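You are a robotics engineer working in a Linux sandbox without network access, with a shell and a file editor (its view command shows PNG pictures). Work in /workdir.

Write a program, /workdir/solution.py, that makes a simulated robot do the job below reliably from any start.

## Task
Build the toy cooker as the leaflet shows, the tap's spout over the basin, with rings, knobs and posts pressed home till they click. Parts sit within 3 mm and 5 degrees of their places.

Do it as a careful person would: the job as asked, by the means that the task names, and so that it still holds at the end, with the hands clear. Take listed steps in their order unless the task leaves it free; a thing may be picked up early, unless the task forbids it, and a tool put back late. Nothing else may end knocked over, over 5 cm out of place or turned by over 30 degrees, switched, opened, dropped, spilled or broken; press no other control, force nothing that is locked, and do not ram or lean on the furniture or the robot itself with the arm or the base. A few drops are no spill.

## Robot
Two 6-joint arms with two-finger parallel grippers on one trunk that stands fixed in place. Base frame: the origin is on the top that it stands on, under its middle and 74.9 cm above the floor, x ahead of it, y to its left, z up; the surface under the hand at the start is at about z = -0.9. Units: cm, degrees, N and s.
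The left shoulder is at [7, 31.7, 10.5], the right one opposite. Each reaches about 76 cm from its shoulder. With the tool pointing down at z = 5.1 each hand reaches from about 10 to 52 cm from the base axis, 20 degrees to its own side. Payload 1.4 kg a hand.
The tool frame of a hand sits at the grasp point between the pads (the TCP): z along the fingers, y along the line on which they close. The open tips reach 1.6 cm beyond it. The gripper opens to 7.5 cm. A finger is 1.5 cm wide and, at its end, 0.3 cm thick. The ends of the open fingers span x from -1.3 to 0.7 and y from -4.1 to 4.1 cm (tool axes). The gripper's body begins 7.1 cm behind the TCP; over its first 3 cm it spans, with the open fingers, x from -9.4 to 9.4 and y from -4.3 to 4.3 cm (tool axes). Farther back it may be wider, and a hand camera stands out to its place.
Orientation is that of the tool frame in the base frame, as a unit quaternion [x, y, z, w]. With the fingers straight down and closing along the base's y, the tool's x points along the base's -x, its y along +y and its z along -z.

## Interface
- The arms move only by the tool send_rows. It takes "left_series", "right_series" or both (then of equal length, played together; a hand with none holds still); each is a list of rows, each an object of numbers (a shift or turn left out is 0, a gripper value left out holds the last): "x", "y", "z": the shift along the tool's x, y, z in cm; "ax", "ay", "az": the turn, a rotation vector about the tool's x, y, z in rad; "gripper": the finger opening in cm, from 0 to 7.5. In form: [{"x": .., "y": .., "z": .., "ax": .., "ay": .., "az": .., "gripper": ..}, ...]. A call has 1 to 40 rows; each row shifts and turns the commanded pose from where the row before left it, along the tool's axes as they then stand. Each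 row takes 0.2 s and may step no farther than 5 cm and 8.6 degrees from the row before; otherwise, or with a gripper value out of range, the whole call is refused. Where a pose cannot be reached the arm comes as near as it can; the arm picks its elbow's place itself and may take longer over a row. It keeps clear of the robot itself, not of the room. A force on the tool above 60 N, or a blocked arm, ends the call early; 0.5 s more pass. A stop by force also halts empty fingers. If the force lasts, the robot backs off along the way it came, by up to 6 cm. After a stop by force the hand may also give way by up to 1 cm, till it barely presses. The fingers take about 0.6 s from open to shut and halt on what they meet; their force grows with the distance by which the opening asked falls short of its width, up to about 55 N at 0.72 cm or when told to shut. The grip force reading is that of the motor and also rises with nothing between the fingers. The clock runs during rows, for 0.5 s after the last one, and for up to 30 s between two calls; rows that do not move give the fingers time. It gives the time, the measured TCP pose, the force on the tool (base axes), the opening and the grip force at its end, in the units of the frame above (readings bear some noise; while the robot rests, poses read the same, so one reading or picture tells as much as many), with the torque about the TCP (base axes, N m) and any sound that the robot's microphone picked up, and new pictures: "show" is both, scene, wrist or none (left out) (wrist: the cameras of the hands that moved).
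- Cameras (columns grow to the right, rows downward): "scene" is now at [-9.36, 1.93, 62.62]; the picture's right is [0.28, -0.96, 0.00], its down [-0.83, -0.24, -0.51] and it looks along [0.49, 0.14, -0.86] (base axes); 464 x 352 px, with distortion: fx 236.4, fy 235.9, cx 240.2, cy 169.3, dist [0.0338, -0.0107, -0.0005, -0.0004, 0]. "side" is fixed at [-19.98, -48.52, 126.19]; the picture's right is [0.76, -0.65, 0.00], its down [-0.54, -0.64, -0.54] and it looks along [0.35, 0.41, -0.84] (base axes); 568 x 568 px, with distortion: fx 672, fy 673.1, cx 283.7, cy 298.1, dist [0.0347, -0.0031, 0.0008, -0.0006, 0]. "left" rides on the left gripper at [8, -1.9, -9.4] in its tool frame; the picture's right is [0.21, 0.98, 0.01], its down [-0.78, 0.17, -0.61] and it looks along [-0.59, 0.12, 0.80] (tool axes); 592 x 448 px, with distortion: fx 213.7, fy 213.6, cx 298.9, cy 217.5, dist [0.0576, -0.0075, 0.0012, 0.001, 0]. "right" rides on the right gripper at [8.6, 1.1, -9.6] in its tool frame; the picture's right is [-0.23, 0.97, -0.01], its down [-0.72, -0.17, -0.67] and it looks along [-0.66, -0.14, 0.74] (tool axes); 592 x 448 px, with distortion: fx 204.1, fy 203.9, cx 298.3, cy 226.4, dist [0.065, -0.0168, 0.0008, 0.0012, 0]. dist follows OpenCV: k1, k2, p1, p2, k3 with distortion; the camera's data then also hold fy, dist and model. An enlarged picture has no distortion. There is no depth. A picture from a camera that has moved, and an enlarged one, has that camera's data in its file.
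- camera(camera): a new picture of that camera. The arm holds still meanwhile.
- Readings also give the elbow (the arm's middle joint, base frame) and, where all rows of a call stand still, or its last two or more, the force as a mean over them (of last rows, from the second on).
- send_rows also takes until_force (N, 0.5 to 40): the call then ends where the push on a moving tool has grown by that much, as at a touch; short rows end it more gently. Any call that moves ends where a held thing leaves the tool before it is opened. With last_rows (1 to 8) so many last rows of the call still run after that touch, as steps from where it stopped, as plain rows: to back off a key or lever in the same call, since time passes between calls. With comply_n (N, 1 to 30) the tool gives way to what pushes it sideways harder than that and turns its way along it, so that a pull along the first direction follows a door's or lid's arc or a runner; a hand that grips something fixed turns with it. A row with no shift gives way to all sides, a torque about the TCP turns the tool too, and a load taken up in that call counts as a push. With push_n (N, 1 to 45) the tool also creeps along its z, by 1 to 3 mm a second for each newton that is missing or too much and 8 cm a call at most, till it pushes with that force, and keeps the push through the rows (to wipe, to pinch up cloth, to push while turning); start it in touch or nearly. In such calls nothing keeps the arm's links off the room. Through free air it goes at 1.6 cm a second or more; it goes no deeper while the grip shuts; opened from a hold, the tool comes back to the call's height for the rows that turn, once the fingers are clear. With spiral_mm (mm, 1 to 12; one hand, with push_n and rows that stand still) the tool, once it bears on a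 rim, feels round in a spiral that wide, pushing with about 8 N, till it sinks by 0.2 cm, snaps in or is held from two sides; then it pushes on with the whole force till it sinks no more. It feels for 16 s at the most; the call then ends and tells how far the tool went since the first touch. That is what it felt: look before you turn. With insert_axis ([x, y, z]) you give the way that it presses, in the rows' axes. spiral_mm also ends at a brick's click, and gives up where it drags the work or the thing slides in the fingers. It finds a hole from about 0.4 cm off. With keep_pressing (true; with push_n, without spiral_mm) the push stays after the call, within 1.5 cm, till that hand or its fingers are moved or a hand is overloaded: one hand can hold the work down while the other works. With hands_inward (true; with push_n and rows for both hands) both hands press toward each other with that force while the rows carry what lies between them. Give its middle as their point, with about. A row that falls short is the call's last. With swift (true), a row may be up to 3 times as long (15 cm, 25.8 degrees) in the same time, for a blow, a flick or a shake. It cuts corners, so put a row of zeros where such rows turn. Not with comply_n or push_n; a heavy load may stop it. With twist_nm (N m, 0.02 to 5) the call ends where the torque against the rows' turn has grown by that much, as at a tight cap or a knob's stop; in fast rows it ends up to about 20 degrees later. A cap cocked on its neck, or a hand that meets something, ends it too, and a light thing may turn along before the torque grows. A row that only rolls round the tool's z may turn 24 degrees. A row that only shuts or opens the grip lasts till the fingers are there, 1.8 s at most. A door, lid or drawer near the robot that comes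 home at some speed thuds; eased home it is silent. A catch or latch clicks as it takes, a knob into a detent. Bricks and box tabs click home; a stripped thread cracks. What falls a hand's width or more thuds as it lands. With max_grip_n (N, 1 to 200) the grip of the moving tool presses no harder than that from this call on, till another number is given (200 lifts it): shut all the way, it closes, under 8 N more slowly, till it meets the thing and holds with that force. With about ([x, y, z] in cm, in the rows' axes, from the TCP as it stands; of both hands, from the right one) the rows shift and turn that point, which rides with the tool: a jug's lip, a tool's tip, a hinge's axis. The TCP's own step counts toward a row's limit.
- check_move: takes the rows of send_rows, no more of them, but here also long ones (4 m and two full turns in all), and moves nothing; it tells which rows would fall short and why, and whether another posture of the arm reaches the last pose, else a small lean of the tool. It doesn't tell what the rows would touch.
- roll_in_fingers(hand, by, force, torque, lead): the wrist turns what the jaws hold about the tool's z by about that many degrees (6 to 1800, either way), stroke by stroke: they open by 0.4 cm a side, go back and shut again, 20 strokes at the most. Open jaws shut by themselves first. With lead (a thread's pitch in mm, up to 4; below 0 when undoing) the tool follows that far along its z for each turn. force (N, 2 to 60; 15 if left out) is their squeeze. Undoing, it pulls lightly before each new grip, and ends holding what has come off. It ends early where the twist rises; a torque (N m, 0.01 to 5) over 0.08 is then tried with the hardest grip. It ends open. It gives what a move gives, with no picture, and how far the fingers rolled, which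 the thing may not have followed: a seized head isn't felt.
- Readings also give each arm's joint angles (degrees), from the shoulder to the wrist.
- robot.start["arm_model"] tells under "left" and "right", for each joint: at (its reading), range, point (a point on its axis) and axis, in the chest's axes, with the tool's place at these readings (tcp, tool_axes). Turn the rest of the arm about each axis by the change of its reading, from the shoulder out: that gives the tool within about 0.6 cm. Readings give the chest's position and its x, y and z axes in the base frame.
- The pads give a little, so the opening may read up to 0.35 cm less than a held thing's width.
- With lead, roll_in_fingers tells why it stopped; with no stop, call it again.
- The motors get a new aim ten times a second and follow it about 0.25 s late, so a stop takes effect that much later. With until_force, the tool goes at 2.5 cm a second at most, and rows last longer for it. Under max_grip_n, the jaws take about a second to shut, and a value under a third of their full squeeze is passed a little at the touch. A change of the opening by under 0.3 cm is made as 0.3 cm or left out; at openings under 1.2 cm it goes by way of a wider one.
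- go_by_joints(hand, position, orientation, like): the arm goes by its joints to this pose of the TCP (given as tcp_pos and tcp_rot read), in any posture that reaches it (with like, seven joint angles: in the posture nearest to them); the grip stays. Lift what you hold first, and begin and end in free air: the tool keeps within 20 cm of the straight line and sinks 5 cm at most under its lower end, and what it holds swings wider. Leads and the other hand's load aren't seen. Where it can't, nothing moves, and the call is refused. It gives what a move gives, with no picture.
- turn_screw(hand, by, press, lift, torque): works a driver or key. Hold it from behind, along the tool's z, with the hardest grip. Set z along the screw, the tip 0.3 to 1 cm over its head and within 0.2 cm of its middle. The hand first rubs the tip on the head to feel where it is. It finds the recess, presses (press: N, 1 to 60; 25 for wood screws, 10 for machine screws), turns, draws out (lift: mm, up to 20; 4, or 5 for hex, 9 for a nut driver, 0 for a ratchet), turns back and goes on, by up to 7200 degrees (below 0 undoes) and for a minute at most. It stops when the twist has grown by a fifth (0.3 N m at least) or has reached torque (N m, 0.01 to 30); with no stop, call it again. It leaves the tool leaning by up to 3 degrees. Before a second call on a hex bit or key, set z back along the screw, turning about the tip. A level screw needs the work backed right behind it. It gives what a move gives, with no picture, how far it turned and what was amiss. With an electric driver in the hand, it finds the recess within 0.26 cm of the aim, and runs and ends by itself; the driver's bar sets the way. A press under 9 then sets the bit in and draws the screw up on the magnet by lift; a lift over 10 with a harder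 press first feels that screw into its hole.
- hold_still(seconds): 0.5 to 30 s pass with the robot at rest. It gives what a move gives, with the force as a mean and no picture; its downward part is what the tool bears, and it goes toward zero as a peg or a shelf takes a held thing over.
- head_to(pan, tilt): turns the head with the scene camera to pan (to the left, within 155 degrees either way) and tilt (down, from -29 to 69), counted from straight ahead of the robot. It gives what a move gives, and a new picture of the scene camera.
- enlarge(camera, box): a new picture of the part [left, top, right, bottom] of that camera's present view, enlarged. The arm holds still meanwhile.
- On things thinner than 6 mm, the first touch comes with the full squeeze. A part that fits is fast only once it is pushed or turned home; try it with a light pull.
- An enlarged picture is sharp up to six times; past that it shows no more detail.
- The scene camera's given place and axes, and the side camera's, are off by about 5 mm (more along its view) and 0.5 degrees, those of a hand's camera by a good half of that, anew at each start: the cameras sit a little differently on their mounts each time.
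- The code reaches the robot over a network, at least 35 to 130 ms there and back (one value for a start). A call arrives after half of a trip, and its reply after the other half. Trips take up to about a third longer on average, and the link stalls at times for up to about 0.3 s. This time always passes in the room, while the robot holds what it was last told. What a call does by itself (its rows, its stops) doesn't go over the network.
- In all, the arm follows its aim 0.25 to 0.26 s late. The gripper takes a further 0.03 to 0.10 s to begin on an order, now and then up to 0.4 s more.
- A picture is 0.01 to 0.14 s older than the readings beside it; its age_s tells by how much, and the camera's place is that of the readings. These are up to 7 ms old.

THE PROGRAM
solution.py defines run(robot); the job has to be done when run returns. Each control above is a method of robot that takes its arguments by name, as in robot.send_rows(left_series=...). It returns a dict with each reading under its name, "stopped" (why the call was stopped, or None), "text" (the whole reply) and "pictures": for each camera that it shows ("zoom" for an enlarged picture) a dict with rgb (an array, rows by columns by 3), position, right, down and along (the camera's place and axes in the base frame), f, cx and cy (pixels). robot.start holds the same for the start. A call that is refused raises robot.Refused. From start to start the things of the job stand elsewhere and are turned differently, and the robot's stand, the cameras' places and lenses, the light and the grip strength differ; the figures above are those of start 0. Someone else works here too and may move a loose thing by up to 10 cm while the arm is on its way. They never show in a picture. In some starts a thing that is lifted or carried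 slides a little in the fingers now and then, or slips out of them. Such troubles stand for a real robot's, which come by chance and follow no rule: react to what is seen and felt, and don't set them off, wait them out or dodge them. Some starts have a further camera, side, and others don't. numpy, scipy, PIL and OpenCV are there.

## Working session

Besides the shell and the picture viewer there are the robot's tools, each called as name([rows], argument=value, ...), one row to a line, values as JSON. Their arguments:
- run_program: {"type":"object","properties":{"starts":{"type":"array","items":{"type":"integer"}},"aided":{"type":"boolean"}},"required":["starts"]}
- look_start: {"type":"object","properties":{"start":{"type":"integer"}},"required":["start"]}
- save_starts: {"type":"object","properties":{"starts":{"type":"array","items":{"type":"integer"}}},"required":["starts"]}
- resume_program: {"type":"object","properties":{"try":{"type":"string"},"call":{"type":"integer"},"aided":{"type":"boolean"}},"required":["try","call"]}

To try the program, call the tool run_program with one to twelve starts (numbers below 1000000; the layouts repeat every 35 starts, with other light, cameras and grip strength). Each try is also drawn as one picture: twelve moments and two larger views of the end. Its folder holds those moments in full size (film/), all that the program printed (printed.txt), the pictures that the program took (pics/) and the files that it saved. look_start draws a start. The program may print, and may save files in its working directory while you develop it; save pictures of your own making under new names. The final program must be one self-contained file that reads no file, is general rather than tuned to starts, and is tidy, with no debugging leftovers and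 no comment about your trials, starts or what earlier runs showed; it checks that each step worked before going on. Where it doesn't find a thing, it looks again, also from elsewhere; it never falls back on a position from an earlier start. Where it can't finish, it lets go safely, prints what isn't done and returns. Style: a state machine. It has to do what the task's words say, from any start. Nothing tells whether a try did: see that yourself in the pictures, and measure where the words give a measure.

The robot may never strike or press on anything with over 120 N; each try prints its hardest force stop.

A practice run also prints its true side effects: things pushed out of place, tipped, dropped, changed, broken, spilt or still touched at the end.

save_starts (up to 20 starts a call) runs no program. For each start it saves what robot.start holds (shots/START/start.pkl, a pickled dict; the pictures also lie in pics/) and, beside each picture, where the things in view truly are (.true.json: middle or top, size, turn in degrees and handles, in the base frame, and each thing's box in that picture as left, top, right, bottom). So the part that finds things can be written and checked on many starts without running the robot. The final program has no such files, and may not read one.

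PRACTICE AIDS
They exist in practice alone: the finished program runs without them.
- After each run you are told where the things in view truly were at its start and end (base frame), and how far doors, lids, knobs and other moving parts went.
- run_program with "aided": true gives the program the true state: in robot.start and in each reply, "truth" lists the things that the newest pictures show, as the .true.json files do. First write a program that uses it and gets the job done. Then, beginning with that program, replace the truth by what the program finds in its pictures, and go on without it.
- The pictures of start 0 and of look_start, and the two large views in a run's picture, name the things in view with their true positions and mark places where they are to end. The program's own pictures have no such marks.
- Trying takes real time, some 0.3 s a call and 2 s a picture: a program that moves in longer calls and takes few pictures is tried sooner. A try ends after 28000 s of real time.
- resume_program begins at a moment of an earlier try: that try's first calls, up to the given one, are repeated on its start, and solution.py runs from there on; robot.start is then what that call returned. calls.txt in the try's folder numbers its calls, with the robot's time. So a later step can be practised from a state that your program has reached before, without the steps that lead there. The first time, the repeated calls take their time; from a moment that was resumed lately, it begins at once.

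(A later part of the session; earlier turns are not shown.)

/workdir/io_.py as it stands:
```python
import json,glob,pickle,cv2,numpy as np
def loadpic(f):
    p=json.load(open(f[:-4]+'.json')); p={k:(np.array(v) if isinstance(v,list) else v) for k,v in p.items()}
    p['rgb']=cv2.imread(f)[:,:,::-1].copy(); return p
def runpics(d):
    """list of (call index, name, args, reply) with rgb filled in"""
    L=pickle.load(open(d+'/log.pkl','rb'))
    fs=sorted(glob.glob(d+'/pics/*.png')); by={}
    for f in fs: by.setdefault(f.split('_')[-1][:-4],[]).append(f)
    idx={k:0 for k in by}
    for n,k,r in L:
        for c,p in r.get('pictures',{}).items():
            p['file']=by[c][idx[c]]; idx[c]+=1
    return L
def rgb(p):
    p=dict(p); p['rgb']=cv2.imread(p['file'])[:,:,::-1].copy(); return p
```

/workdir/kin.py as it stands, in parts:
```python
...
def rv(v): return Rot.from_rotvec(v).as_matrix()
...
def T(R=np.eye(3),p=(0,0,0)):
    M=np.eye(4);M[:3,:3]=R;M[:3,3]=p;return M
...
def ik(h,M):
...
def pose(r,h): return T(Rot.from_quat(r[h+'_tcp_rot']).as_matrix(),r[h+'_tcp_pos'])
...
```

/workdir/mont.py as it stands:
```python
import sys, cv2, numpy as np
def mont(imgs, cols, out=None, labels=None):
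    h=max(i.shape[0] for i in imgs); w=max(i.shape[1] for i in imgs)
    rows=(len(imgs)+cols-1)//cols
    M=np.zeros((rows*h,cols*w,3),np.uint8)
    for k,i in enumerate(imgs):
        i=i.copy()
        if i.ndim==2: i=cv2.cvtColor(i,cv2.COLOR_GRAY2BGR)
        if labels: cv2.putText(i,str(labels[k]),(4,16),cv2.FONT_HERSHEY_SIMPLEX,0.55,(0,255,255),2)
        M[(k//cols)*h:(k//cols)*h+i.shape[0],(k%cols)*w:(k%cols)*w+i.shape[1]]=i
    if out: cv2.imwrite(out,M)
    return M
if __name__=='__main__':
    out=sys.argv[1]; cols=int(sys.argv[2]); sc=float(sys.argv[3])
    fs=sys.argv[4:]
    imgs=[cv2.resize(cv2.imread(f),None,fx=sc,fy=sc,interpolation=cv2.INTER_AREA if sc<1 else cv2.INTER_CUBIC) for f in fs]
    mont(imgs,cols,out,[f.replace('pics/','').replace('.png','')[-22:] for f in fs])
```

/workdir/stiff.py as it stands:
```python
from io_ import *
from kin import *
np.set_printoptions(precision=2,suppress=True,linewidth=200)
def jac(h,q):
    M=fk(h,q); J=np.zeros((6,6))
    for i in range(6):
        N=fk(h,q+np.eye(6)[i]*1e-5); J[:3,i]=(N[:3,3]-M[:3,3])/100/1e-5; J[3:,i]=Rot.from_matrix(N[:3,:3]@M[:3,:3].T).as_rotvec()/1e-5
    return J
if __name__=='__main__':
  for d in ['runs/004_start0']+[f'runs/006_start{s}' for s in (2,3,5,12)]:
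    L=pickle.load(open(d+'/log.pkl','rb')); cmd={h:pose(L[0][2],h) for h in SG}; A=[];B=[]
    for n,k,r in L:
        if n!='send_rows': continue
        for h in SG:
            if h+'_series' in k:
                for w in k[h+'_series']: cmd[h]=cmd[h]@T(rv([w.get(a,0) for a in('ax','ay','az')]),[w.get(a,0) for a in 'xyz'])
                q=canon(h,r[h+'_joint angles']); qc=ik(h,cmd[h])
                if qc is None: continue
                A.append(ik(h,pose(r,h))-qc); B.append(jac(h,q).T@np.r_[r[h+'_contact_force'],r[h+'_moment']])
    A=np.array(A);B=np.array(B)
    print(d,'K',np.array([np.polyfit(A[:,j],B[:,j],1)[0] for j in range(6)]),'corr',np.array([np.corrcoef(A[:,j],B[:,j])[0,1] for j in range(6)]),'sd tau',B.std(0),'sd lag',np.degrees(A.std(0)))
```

run_program(starts=[0,7,15,19], aided=true)

```text
start 0: the program ran to its end; ended at 116 s after 129 calls; force stops 0; side effects: none; picture: runs/007_start0/film.png
truly, at the start (base frame, cm): toy cooker block middle [41.7, 24.0, 2.8], turned 86.0 degrees; toy sink basin middle [26.8, -19.2, 0.3], turned 91.0 degrees; toy tap middle [21.1, 40.3, -0.1], turned 12.0 degrees; tiled back board middle [42.4, 52.7, 4.7], turned 103.0 degrees; red toy plank middle [50.1, -8.7, -0.1], turned 90.0 degrees; toy hob ring middle [26.7, -9.4, -0.2], turned -127.0 degrees; toy hob ring middle [27.1, -1.8, -0.2], turned 95.0 degrees; red toy knob middle [23.4, 28.2, 0.1], turned -2.0 degrees; red toy knob middle [27.0, 8.3, 0.1], turned 84.0 degrees; blue toy knob middle [12.9, -22.3, 0.1], turned -171.0 degrees; grooved post middle [36.2, 59.6, 6.5], turned 103.0 degrees; grooved post middle [40.0, 43.7, 6.5], turned 103.0 degrees; parts rest middle [40.1, 52.1, 0.2], turned -77.0 degrees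; pencil case middle [68.6, -28.1, 2.2], turned -87.0 degrees
truly, at the end (base frame, cm): toy cooker block middle [41.7, 24.0, 2.8], turned 86.0 degrees; toy sink basin middle [26.8, -19.2, 0.3], turned 91.0 degrees; toy tap middle [21.1, 40.3, -0.1], turned 12.0 degrees; tiled back board middle [42.4, 52.7, 4.7], turned 103.0 degrees; red toy plank middle [50.1, -8.7, -0.1], turned 90.0 degrees; toy hob ring middle [26.7, -9.4, -0.2], turned -127.0 degrees; toy hob ring middle [27.1, -1.8, -0.2], turned 95.0 degrees; red toy knob middle [23.4, 28.2, 0.1], turned -2.0 degrees; red toy knob middle [27.0, 8.3, 0.1], turned 84.0 degrees; blue toy knob middle [12.9, -22.3, 0.1], turned -171.0 degrees; grooved post middle [36.2, 59.6, 6.5], turned 103.0 degrees; grooved post middle [40.0, 43.7, 6.5], turned 103.0 degrees; parts rest middle [40.1, 52.1, 0.2], turned -77.0 degrees; pencil case middle [68.6, -28.1, 2.2], turned -87.0 degrees
/workdir/runs/007_start0 2 True
cpu 0.084723673
1 right err [0. 0. 0.] [0.2 0.2 0. ] [-1.7, 1.8, -0.7] None 2.5

start 7: the program ran to its end; ended at 123 s after 129 calls; force stops 0; side effects: none; picture: runs/007_start7/film.png
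truly, at the start (base frame, cm): toy cooker block middle [35.9, 22.0, 3.8], turned -101.0 degrees; toy sink basin middle [52.2, 23.1, 1.3], turned 49.0 degrees; toy tap middle [23.9, 44.5, 0.8], turned 84.0 degrees; tiled back board middle [49.2, 48.0, 5.7], turned -111.0 degrees; red toy plank middle [37.3, -8.8, 0.8], turned -2.0 degrees; toy hob ring middle [9.4, -14.3, 0.7], turned -133.0 degrees; toy hob ring middle [28.9, -28.0, 0.7], turned -94.0 degrees; red toy knob middle [24.0, 4.7, 1.0], turned -64.0 degrees; red toy knob middle [20.8, -3.0, 1.0], turned -64.0 degrees; blue toy knob middle [17.1, 14.0, 1.0], turned 153.0 degrees; grooved post middle [48.0, 57.4, 7.6], turned -111.0 degrees; grooved post middle [42.0, 41.9, 7.6], turned -111.0 degrees; pencil case middle [58.0, -40.2, 2.8], turned -115.0 degrees; parts rest middle [47.0, 48.9, 1.1], turned -111.0 degrees
truly, at the end (base frame, cm): toy cooker block middle [35.9, 22.0, 3.8], turned -101.0 degrees; toy sink basin middle [52.2, 23.1, 1.3], turned 49.0 degrees; toy tap middle [23.9, 44.5, 0.8], turned 84.0 degrees; tiled back board middle [49.2, 48.0, 5.7], turned -111.0 degrees; red toy plank middle [37.3, -8.8, 0.8], turned -2.0 degrees; toy hob ring middle [9.4, -14.3, 0.7], turned -133.0 degrees; toy hob ring middle [28.9, -28.0, 0.7], turned -94.0 degrees; red toy knob middle [24.0, 4.7, 1.0], turned -64.0 degrees; red toy knob middle [20.8, -3.0, 1.0], turned -64.0 degrees; blue toy knob middle [17.1, 14.0, 1.0], turned 153.0 degrees; grooved post middle [48.0, 57.4, 7.6], turned -111.0 degrees; grooved post middle [42.0, 41.9, 7.6], turned -111.0 degrees; parts rest middle [47.0, 48.9, 1.1], turned -111.0 degrees; pencil case middle [58.0, -40.2, 2.8], turned -115.0 degrees
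/workdir/runs/007_start7 2 True
cpu 0.08500919199999996
1 right err [0.01 0.01 0.14] [0.2 0.4 0.1] [4.2, -2.8, 1.4] None 2.9

start 15: the program ran to its end; ended at 115 s after 131 calls; force stops 0; side effects: none; picture: runs/007_start15/film.png
truly, at the start (base frame, cm): toy cooker block middle [30.4, 15.6, 3.2], turned -96.0 degrees; toy sink basin middle [14.6, -9.6, 0.7], turned 85.0 degrees; toy tap middle [12.9, 44.8, 0.2], turned -11.0 degrees; tiled back board middle [45.8, 51.9, 5.2], turned 91.0 degrees; red toy plank middle [41.8, -12.2, 0.2], turned -93.0 degrees; toy hob ring middle [9.8, 4.8, 0.1], turned -96.0 degrees; toy hob ring middle [25.7, -33.4, 0.1], turned 76.0 degrees; red toy knob middle [41.6, -28.7, 0.4], turned 96.0 degrees; red toy knob middle [33.8, -6.2, 0.4], turned -63.0 degrees; blue toy knob middle [58.5, -15.7, 0.4], turned -144.0 degrees; grooved post middle [41.0, 60.4, 7.1], turned 91.0 degrees; grooved post middle [41.3, 43.3, 7.1], turned 92.0 degrees; parts rest middle [43.4, 51.9, 0.5], turned -89.0 degrees; pencil case middle [63.0, -33.7, 2.2], turned -54.0 degrees; leaflet middle [66.8, 17.1, 12.9], turned -102.0 degrees
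truly, at the end (base frame, cm): toy cooker block middle [30.4, 15.6, 3.2], turned -96.0 degrees; toy sink basin middle [14.6, -9.6, 0.7], turned 85.0 degrees; toy tap middle [12.9, 44.8, 0.2], turned -11.0 degrees; tiled back board middle [45.8, 51.9, 5.2], turned 91.0 degrees; red toy plank middle [41.8, -12.2, 0.2], turned -93.0 degrees; toy hob ring middle [9.8, 4.8, 0.1], turned -96.0 degrees; toy hob ring middle [25.7, -33.4, 0.1], turned 76.0 degrees; red toy knob middle [41.6, -28.7, 0.4], turned 96.0 degrees; red toy knob middle [33.8, -6.2, 0.4], turned -63.0 degrees; blue toy knob middle [58.5, -15.7, 0.4], turned -144.0 degrees; grooved post middle [41.0, 60.4, 7.1], turned 91.0 degrees; grooved post middle [41.3, 43.3, 7.1], turned 92.0 degrees; parts rest middle [43.4, 51.9, 0.5], turned -89.0 degrees; leaflet middle [66.8, 17.1, 12.9], turned -102.0 degrees; pencil case middle [63.0, -33.7, 2.2], turned -54.0 degrees
/workdir/runs/007_start15 2 True
cpu 0.08783461400000003
3 right err [-0.36  0.17  0.1 ] [-0.1  0.2 -0.1] [-6.3, 3.7, -2.0] None 3.7

start 19: the program ran to its end; ended at 128 s after 131 calls; force stops 0; side effects: none; picture: runs/007_start19/film.png
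truly, at the start (base frame, cm): toy cooker block middle [25.4, 26.0, 3.3], turned -80.0 degrees; toy sink basin middle [28.4, -4.9, 0.8], turned 161.0 degrees; toy tap middle [42.1, 46.7, 0.4], turned -61.0 degrees; tiled back board middle [22.8, 54.3, 5.2], turned -92.0 degrees; red toy plank middle [42.4, -9.8, 0.3], turned -52.0 degrees; toy hob ring middle [56.6, -3.2, 0.3], turned 107.0 degrees; toy hob ring middle [19.8, 4.3, 0.3], turned 84.0 degrees; red toy knob middle [6.1, 7.1, 0.5], turned 104.0 degrees; red toy knob middle [24.3, -22.9, 0.5], turned 45.0 degrees; blue toy knob middle [18.9, -6.7, 0.5], turned 137.0 degrees; grooved post middle [18.6, 62.8, 7.1], turned 88.0 degrees; grooved post middle [18.0, 46.1, 7.1], turned 88.0 degrees; leaflet middle [61.2, 29.3, 13.5], turned -87.0 degrees; parts rest middle [20.5, 54.4, 0.6], turned -92.0 degrees; pencil case middle [71.5, -22.6, 2.5], turned -55.0 degrees
truly, at the end (base frame, cm): toy cooker block middle [25.4, 26.0, 3.3], turned -80.0 degrees; toy sink basin middle [28.4, -4.9, 0.8], turned 161.0 degrees; toy tap middle [42.1, 46.7, 0.4], turned -61.0 degrees; tiled back board middle [22.8, 54.3, 5.2], turned -92.0 degrees; red toy plank middle [42.4, -9.8, 0.3], turned -52.0 degrees; toy hob ring middle [56.6, -3.2, 0.3], turned 107.0 degrees; toy hob ring middle [19.8, 4.3, 0.3], turned 84.0 degrees; red toy knob middle [6.1, 7.1, 0.5], turned 104.0 degrees; red toy knob middle [24.3, -22.9, 0.5], turned 45.0 degrees; blue toy knob middle [18.9, -6.7, 0.5], turned 137.0 degrees; grooved post middle [18.6, 62.8, 7.1], turned 88.0 degrees; grooved post middle [18.0, 46.1, 7.1], turned 88.0 degrees; leaflet middle [61.2, 29.3, 13.5], turned -87.0 degrees; parts rest middle [20.5, 54.4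, 0.6], turned -92.0 degrees
/workdir/runs/007_start19 2 True
cpu 0.084570535
3 right err [-0.07  0.19 -0.07] [0.1 0.5 0.1] [-2.9, 1.2, -0.5] None 4.1
```

```bash
cd /workdir && cat > an4.py <<'E'
from stiff import *
import sys
h='right'
for s in (0,7,15,19):
    L=pickle.load(open(f'runs/007_start{s}/log.pkl','rb')); cmd=pose(L[0][2],h); D=[]
    for i,(n,k,r) in enumerate(L):
        if n=='send_rows':
            for w in k[h+'_series']: cmd=cmd@T(rv([w.get(a,0) for a in('ax','ay','az')]),[w.get(a,0) for a in 'xyz'])
        if n in('send_rows','hold_still','go_by_joints','check_move'):
            if n=='check_move':
                if s==0: print(r['text'])
                continue
            q=ik(h,pose(r,h)); D.append((i,n,k,r,q,ik(h,cmd),jac(h,q).T@np.r_[r[h+'_contact_force'],r[h+'_moment']],cmd))
    pickle.dump(D,open(f'/tmp/d{s}.pkl','wb'))
    if s in(0,15):
      for d in D[84:]:
        print(d[0],d[1][:4],[a for a in d[2] if a!='right_series'],'cmd',d[7][:3,3],'at',d[3][h+'_tcp_pos'],'F',d[3][h+'_contact_force'],'lag',np.degrees(d[5]-d[4]),'tau',d[6],d[3]['stopped'])
      print(D[-10][3]['text']);print(D[-6][3]['text'])
E
python3 an4.py | cut -c1-260 | head -75
```

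```text
every row is in reach
85 send [] cmd [ 34. -50.   4.] at [33.8, -50.02, 4.23] F [0.4, -1.4, 1.8] lag [ 0.13  0.88 -0.67  0.26  0.16  0.11] tau [-0.28 -0.6  -0.7  -0.18 -0.19 -0.07] None
86 send [] cmd [ 34.  -50.    3.5] at [33.79, -50.1, 3.77] F [-1.8, 1.2, 0.3] lag [ 0.25  0.83 -0.5   0.14  0.15  0.12] tau [-0.07  0.13  0.69  0.61 -0.06  0.03] None
87 send [] cmd [ 34.  -50.    3.2] at [33.84, -50.05, 3.45] F [1.3, -1.6, 1.1] lag [ 0.13  0.8  -0.51  0.18  0.16  0.11] tau [-0.16 -0.44 -0.82 -0.41 -0.1  -0.05] None
88 send [] cmd [ 34.  -50.    2.9] at [33.79, -50.05, 3.13] F [-0.5, 0.2, 0.1] lag [ 0.16  0.77 -0.53  0.12  0.19  0.14] tau [-0.03  0.04  0.18  0.16 -0.04 -0.02] None
89 send [] cmd [ 34.  -50.    2.6] at [33.86, -50.05, 2.88] F [0.4, 0.0, 0.2] lag [ 0.1   0.69 -0.29 -0.03  0.2   0.08] tau [ 0.08 -0.05 -0.11 -0.04  0.    0.01] None
90 send [] cmd [ 34.  -50.    2.3] at [33.85, -50.0, 2.61] F [0.4, -0.3, 0.3] lag [ 0.04  0.79 -0.37 -0.06  0.2   0.03] tau [ 0.03 -0.1  -0.19 -0.07 -0.03 -0.03] None
91 send [] cmd [ 34. -50.   2.] at [33.98, -50.04, 2.25] F [-0.2, 0.1, 0.5] lag [-0.02  0.49 -0.08 -0.05  0.21 -0.04] tau [ 0.02 -0.17 -0.06  0.04 -0.04 -0.03] None
92 send [] cmd [ 34.  -50.    1.7] at [33.94, -50.0, 2.0] F [-0.6, 0.4, 0.9] lag [-0.02  0.74 -0.31  0.04  0.18 -0.04] tau [ 0.02 -0.23  0.04  0.2  -0.02 -0.03] None
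93 send [] cmd [ 34.  -50.    1.4] at [33.8, -50.11, 1.56] F [4.5, -2.4, -0.1] lag [ 0.22  0.78 -0.7   0.43  0.27 -0.05] tau [ 0.21 -0.32 -1.55 -1.13  0.11  0.06] None
94 send [] cmd [ 34.  -50.    1.1] at [33.86, -49.97, 1.38] F [0.5, 0.1, 1.6] lag [ 0.01  0.91 -0.6   0.17  0.17 -0.01] tau [ 0.14 -0.54 -0.45 -0.04  0.04  0.  ] None
95 send [] cmd [ 34.  -50.    0.8] at [33.89, -50.07, 1.11] F [-0.5, 0.0, 0.5] lag [ 0.11  0.67 -0.19 -0.11  0.2  -0.02] tau [-0.09 -0.08  0.08  0.16 -0.07 -0.02] None
96 send [] cmd [ 34.  -50.    0.5] at [33.96, -50.04, 0.78] F [0.8, -0.9, 0.9] lag [ 0.01  0.67 -0.25  0.06  0.17 -0.01] tau [-0.08 -0.36 -0.54 -0.22 -0.05 -0.02] None
97 send [] cmd [ 34.  -50.    0.2] at [33.89, -49.97, 0.45] F [-0.1, -1.0, 0.6] lag [-0.03  0.75 -0.46  0.08  0.21 -0.05] tau [-0.27 -0.21 -0.26 -0.07 -0.18 -0.07] None
98 send [] cmd [ 34.  -50.   -0.1] at [33.87, -49.96, 0.08] F [-4.0, 2.1, 0.8] lag [-0.03  0.73 -0.61  0.24  0.21 -0.04] tau [-0.16  0.27  1.43  1.17 -0.12 -0.08] None
99 send [] cmd [ 34.  -50.   -0.4] at [33.85, -50.03, -0.18] F [0.8, 0.0, 0.8] lag [ 0.11  0.81 -0.63  0.29  0.17 -0.02] tau [ 0.16 -0.33 -0.39 -0.14  0.04  0.02] None
100 send [] cmd [ 34.  -50.   -0.7] at [33.89, -50.02, -0.49] F [0.4, 0.2, 1.1] lag [ 0.05  0.76 -0.57  0.29  0.17  0.03] tau [ 0.14 -0.33 -0.26  0.02  0.06  0.02] None
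101 send [] cmd [ 34. -50.  -1.] at [33.85, -49.98, -0.83] F [-0.4, -0.7, 1.0] lag [ 0.03  0.83 -0.79  0.43  0.17  0.02] tau [-0.26 -0.33 -0.24 -0.   -0.17 -0.05] None
102 send [] cmd [ 34.  -50.   -1.3] at [33.9, -49.97, -1.09] F [-2.0, 0.6, 1.1] lag [-0.02  0.8  -0.64  0.32  0.18 -0.04] tau [-0.19 -0.05  0.55  0.58 -0.14 -0.07] None
103 send [] cmd [ 34.  -50.   -1.6] at [33.84, -50.01, -1.35] F [-0.4, 0.2, 1.7] lag [ 0.08  0.8  -0.55  0.11  0.21 -0.05] tau [-0.02 -0.47 -0.16  0.17 -0.02 -0.  ] None
104 send [] cmd [ 34.  -50.   -1.9] at [33.85, -50.0, -1.66] F [-1.0, 0.0, 0.6] lag [ 0.04  0.78 -0.56  0.14  0.2   0.03] tau [-0.17 -0.04  0.22  0.27 -0.12 -0.06] None
105 send [] cmd [ 34.  -50.   -2.2] at [33.73, -50.05, -1.93] F [0.1, 0.6, 0.2] lag [ 0.24  0.95 -0.74  0.16  0.2  -0.03] tau [0.16 0.   0.09 0.1  0.05 0.05] None
106 send [] cmd [ 34.  -50.   -2.5] at [33.72, -49.95, -2.33] F [0.6, -0.4, 0.8] lag [ 0.11  0.97 -1.04  0.43  0.2  -0.02] tau [-0.   -0.33 -0.4  -0.14 -0.04  0.01] None
107 send [] cmd [ 34.  -50.   -2.8] at [33.82, -50.0, -2.51] F [0.1, 0.3, 1.0] lag [ 0.1   0.98 -0.73  0.22  0.17 -0.03] tau [ 0.08 -0.26 -0.12  0.09  0.05  0.03] None
108 send [] cmd [ 34.  -50.   -3.1] at [33.75, -50.0, -2.82] F [0.5, 0.4, 0.9] lag [ 0.16  1.08 -0.92  0.31  0.16  0.03] tau [ 0.22 -0.3  -0.23 -0.01  0.08  0.02] None
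109 send [] cmd [ 34.  -50.   -3.4] at [33.74, -49.92, -3.16] F [-0.8, -0.3, 0.0] lag [ 0.03  0.96 -0.86  0.16  0.24  0.01] tau [-0.24  0.07  0.18  0.12 -0.1  -0.03] None
110 send [] cmd [ 34.  -50.   -3.7] at [33.75, -49.94, -3.4] F [-0.4, -0.1, 1.5] lag [ 0.07  1.08 -0.89  0.17  0.21 -0.06] tau [-0.14 -0.43 -0.18  0.11 -0.05  0.02] None
111 send [] cmd [ 34. -50.  -4.] at [33.7, -49.95, -3.7] F [0.0, -0.2, 0.3] lag [ 0.13  1.15 -1.    0.21  0.2   0.  ] tau [-0.06 -0.07 -0.06  0.02 -0.06 -0.01] None
112 send [] cmd [ 34.  -50.   -4.3] at [33.7, -50.01, -4.07] F [-0.3, 0.9, 0.2] lag [ 0.2   1.   -0.96  0.32  0.19  0.08] tau [0.15 0.07 0.27 0.21 0.06 0.06] None
113 send [] cmd [ 34.  -50.   -4.6] at [33.82, -50.01, -4.33] F [0.3, 1.0, 0.9] lag [ 0.11  0.96 -0.78  0.29  0.17 -0.02] tau [ 0.33 -0.22 -0.03  0.12  0.14  0.05] None
114 send [] cmd [ 34.  -50.   -4.9] at [33.84, -49.98, -4.65] F [-1.2, 0.8, 0.9] lag [ 0.04  0.85 -0.67  0.19  0.21 -0.09] tau [-0.01 -0.05  0.4   0.39 -0.01 -0.01] None
115 send [] cmd [ 34.  -50.   -5.2] at [33.87, -50.0, -5.01] F [0.8, -0.6, 1.4] lag [ 0.04  0.71 -0.62  0.27  0.21 -0.09] tau [-0.02 -0.56 -0.6  -0.17 -0.03  0.01] None
116 send [] cmd [ 34.  -50.   -5.5] at [33.76, -50.02, -5.22] F [-0.5, 0.2, 1.4] lag [ 0.16  0.97 -0.79  0.19  0.2   0.03] tau [-0.05 -0.34 -0.04  0.18 -0.05  0.  ] None
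117 send [] cmd [ 34.  -50.   -5.8] at [33.81, -49.96, -5.41] F [0.4, 0.3, 0.6] lag [ 0.03  1.09 -0.7  -0.03  0.21  0.01] tau [ 0.15 -0.17 -0.13  0.02  0.07  0.03] None
118 send [] cmd [ 34. -50.   4.] at [33.76, -49.87, 3.73] F [0.0, 0.1, -0.7] lag [-0.02  0.19 -0.92  0.49  0.17 -0.04] tau [ 0.05  0.18  0.12 -0.05  0.01 -0.02] None
119 send ['until_force'] cmd [ 34. -50.  -3.] at [33.95, -49.93, -2.88] F [-2.7, 0.4, 1.1] lag [-0.12  0.68 -0.71  0.5   0.18 -0.14] tau [-0.44 -0.01  0.69  0.63 -0.23 -0.05] None
120 hold ['seconds'] cmd [ 34. -50.  -3.] at [33.94, -49.93, -2.87] F [-1.7, 0.0, 0.6] lag [-0.11  0.71 -0.72  0.49  0.18 -0.13] tau [-0.33  0.02  0.41  0.37 -0.18 -0.06] None
121 send [] cmd [ 33.79 -49.85  -0.01] at [33.27, -49.66, -0.38] F [-0.7, -0.4, -1.4] lag [ 0.15  0.63 -1.86  1.12  0.24 -0.09] tau [-0.28  0.41  0.33 -0.02 -0.16 -0.  ] None
122 send [] cmd [ 33.93 -49.95  -2.  ] at [33.64, -49.93, -1.86] F [0.3, -0.3, 1.4] lag [ 0.15  1.15 -1.33  0.81  0.25 -0.12] tau [-0.04 -0.42 -0.36  0.   -0.04  0.01] None
123 send ['push_n'] cmd [ 33.93 -49.95  -2.  ] at [34.06, -50.21, -7.85] F [1.2, 0.2, 0.3] lag [ 0.14 -7.09 -4.16 11.61  0.21 -0.1 ] tau [ 0.3  -0.23 -0.37 -0.17  0.15  0.04] None
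124 hold ['seconds'] cmd [ 33.93 -49.95  -2.  ] at [34.08, -50.19, -7.84] F [0.5, 0.0, 0.6] lag [ 0.09 -7.08 -4.14 11.59  0.21 -0.04] tau [ 0.07 -0.26 -0.26 -0.08  0.03  0.04] None
125 send [] cmd [ 33.72 -49.8    0.98] at [33.56, -49.9, -5.36] F [-1.6, 0.7, -2.1] lag [ 0.22 -6.53 -6.24 12.52  0.16 -0.02] tau [-0.15  0.91  1.01  0.33 -0.09  0.  ] None
127 send [] cmd [ 33.36 -49.54   5.97] at [33.44, -49.58, -0.07] F [-0.4, 0.3, -2.1] lag [-0.13 -3.95 -8.8  13.    0.26 -0.15] tau [ 0.04  0.64  0.53 -0.01 -0.02 -0.04] None
128 go_b ['hand', 'position', 'orientation'] cmd [ 33.36 -49.54   5.97] at [33.92, -50.01, 9.78] F [0.0, -0.6, -1.2] lag [ 0.01 -0.59  9.54 -8.95  0.21 -0.12] tau [-0.18  0.31  0.11 -0.18 -0.08 -0.01] None
129 send [] cmd [ 33.36 -49.54   5.97] at [33.95, -50.0, 9.78] F [-0.8, 0.2, -0.9] lag [-0.03 -0.63  9.6  -8.97  0.21 -0.16] tau [-0.08  0.3   0.4   0.16 -0.08 -0.04] None
time: 105.5
left_tcp_pos: [20.94, 61.9, 11.22]
left_tcp_rot: [-0.003, 1.0, 0.008, 0.0]
left_contact_force: [-0.6, 0.2, -0.3]
left_moment: [0.03, -0.05, -0.03]
left_grip_width: 7.5
left_finger_force: 0.0
left_joint angles: [-58.6, 21.8, 0.0, 81.5, 76.0, 90.4, -58.3]
left_elbow: [12.09, 40.09, 34.99]
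right_tcp_pos: [33.95, -49.93, -2.88]
right_tcp_rot: [0.305, 0.951, -0.016, 0.045]
right_contact_force: [-2.7, 0.4, 1.1]
right_moment: [-0.01, 0.03, -0.01]
right_grip_width: 0.0
right_finger_force: 35.9
right_joint angles: [-35.4, 28.1, 0.0, 104.9, 41.5, 90.2, 0.2]
right_elbow: [17.79, -38.39, 33.8]
right joints allow a turn about the tool's z of: [120.0, -120.0]
chest position: [-0.01, -0.0, 10.51]
chest axes: [[1.0, 0.0, 0.0], [0.0, 1.0, 0.0], [0.0, 0.0, 1.0]]
head pan, tilt: [16.2, 59.4]
time: 111.1
left_tcp_pos: [20.94, 61.9, 11.22]
left_tcp_rot: [-0.003, 1.0, 0.008, 0.0]
left_contact_force: [-0.1, 0.5, 1.2]
left_mean force: [-0.26, 0.09, 0.14]
left_moment: [-0.01, 0.0, 0.01]
left_grip_width: 7.5
left_finger_force: 0.0
left_joint angles: [-58.6, 21.8, 0.0, 81.5, 76.0, 90.4, -58.3]
```

```bash
cd /workdir && cat > an4b.py <<'E'
from stiff import *
h='right'
for s in (7,15,19):
    D=pickle.load(open(f'/tmp/d{s}.pkl','rb'))
    C=[d for d in D[84:-11] if d[3][h+'_contact_force'][2]>8]
    print(s,len(C))
    if len(C)>3:
        lag=np.array([d[4]-d[5] for d in C]); tau=np.array([d[6] for d in C])
        print(' K',np.array([np.polyfit(lag[:,j],tau[:,j],1)[0] for j in range(6)]))
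    if len(C)>3 and s!=19:
      for d in C[::4]+D[-11:]:
        print(d[0],d[1][:4],[a for a in d[2] if a!='right_series'][:1],'cmd',d[7][:3,3],'at',d[3][h+'_tcp_pos'],'F',d[3][h+'_contact_force'],'lag',np.degrees(d[5]-d[4]).round(1),d[3]['stopped'],d[3]['time'])
      print(D[-6][3]['text'].split('head pan')[1], [k for k in D[-6][3] if 'left' not in k and 'right' not in k])
E
python3 an4b.py | cut -c1-230
```

```text
7 0
15 18
 K [ 26.04  71.41  82.43  13.34  43.25 -13.59]
102 send [] cmd [ 40.  -50.   -0.7] at [39.89, -50.07, 0.91] F [2.8, -2.0, 9.6] lag [ 0.1  1.5  1.4 -2.6  0.1  0.2] None 87.7
106 send [] cmd [ 40.  -50.   -1.9] at [39.87, -50.09, 0.85] F [1.4, -1.5, 12.2] lag [ 0.2  2.8  2.  -4.1  0.1  0.1] None 90.7
110 send [] cmd [ 40.  -50.   -3.1] at [39.84, -50.12, 0.77] F [-0.6, -0.1, 18.2] lag [ 0.2  4.4  2.2 -5.3  0.   0.2] None 93.9
114 send [] cmd [ 40.  -50.   -4.3] at [39.82, -50.08, 0.72] F [-1.0, -0.3, 24.4] lag [ 0.2  5.7  2.7 -6.9  0.1  0.1] None 96.9
118 send [] cmd [ 40.  -50.   -5.5] at [39.85, -50.06, 0.68] F [-2.9, 2.1, 27.3] lag [ 0.2  7.1  3.4 -8.7  0.   0.1] None 99.9
120 send [] cmd [ 40. -50.   4.] at [39.74, -50.0, 3.92] F [1.5, -0.7, -0.8] lag [ 0.1  0.3 -0.6  0.2  0.1  0.1] None 102.0
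121 send ['until_force'] cmd [ 40. -50.  -3.] at [39.73, -50.03, 1.0] F [2.9, -0.9, 1.8] lag [ 0.2  3.4  4.  -7.5  0.1  0.1] stopped in row 2 (right hand): the force on the tool changed by as much as was asked; the commanded pose 
122 hold ['seconds'] cmd [ 40. -50.  -3.] at [39.77, -49.99, 0.99] F [-2.1, 0.0, 0.0] lag [ 0.1  3.3  4.  -7.5  0.1  0.2] None 106.0
123 send [] cmd [ 39.77 -49.87  -0.01] at [39.49, -49.81, 3.35] F [-1.7, 0.7, -2.1] lag [ 0.1  2.   4.6 -7.2  0.1  0.1] None 106.7
124 send [] cmd [ 39.92 -49.96  -2.  ] at [39.82, -50.09, 2.1] F [0.3, 1.0, 0.6] lag [ 0.2  3.2  4.6 -7.4  0.1  0.1] None 107.5
125 send ['push_n'] cmd [ 39.92 -49.96  -2.  ] at [39.85, -50.08, 0.74] F [-0.6, 0.5, 21.7] lag [ 0.1  2.6  2.4 -4.3  0.1  0.1] None 110.0
126 hold ['seconds'] cmd [ 39.92 -49.96  -2.  ] at [39.85, -50.07, 0.74] F [-0.2, -0.3, 20.3] lag [ 0.1  2.5  2.5 -4.5  0.2  0.1] None 111.6
127 send [] cmd [ 39.7  -49.82   0.98] at [39.86, -50.01, 0.89] F [-1.8, 1.3, 8.8] lag [ 0.1  0.  -0.2  0.8  0.1  0.1] None 112.4
129 send [] cmd [ 39.32 -49.6    5.97] at [39.21, -49.63, 3.54] F [3.2, -1.7, -0.8] lag [ 0.1 -1.7 -3.   3.7  0.1  0. ] None 113.2
130 go_b ['hand'] cmd [ 39.32 -49.6    5.97] at [39.93, -49.96, 9.78] F [-7.6, 3.3, -2.8] lag [ -0.1  -1.9  11.7 -10.1   0.2  -0. ] None 114.1
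131 send [] cmd [ 39.32 -49.6    5.97] at [39.92, -50.01, 9.86] F [-0.3, 0.7, -1.5] lag [  0.   -1.9  11.8 -10.1   0.1  -0. ] None 114.9
, tilt: [12.3, 38.0] ['stopped', 'text', 'time', 'chest position', 'chest axes', 'head pan, tilt', 'truth', 'pictures']
19 0
```

```bash
cd /workdir && cat > an4c.py <<'E'
from stiff import *
import cv2
from mont import mont
h='right'; ims=[]
for s in (7,15,19):
    D=pickle.load(open(f'/tmp/d{s}.pkl','rb'))
    if s==15: print(D[-10][3]['stopped'])
    D=D[1:84]; q=np.degrees([d[4] for d in D]); c=np.degrees([d[5] for d in D]); m=c[-28:].mean(0)
    for j in range(6):
        im=np.full((200,600,3),255,np.uint8)
        for v,col in((c,(0,0,255)),(q,(255,0,0))):
            cv2.polylines(im,[np.c_[np.arange(len(v))*7+5,100-(v[:,j]-m[j])*55].astype(np.int32)],False,col,1,cv2.LINE_AA)
        ims.append(im)
mont([ims[s*6+j] for j in range(6) for s in range(3)],3,'v/a.png')
E
python3 an4c.py; python3 mont.py v/b.png 2 1.6 runs/007_start15/pics/*zoom.png runs/007_start19/pics/*zoom.png
```

```text
stopped in row 2 (right hand): the force on the tool changed by as much as was asked; the commanded pose now lies on the row's line, as far along as the tool got
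```

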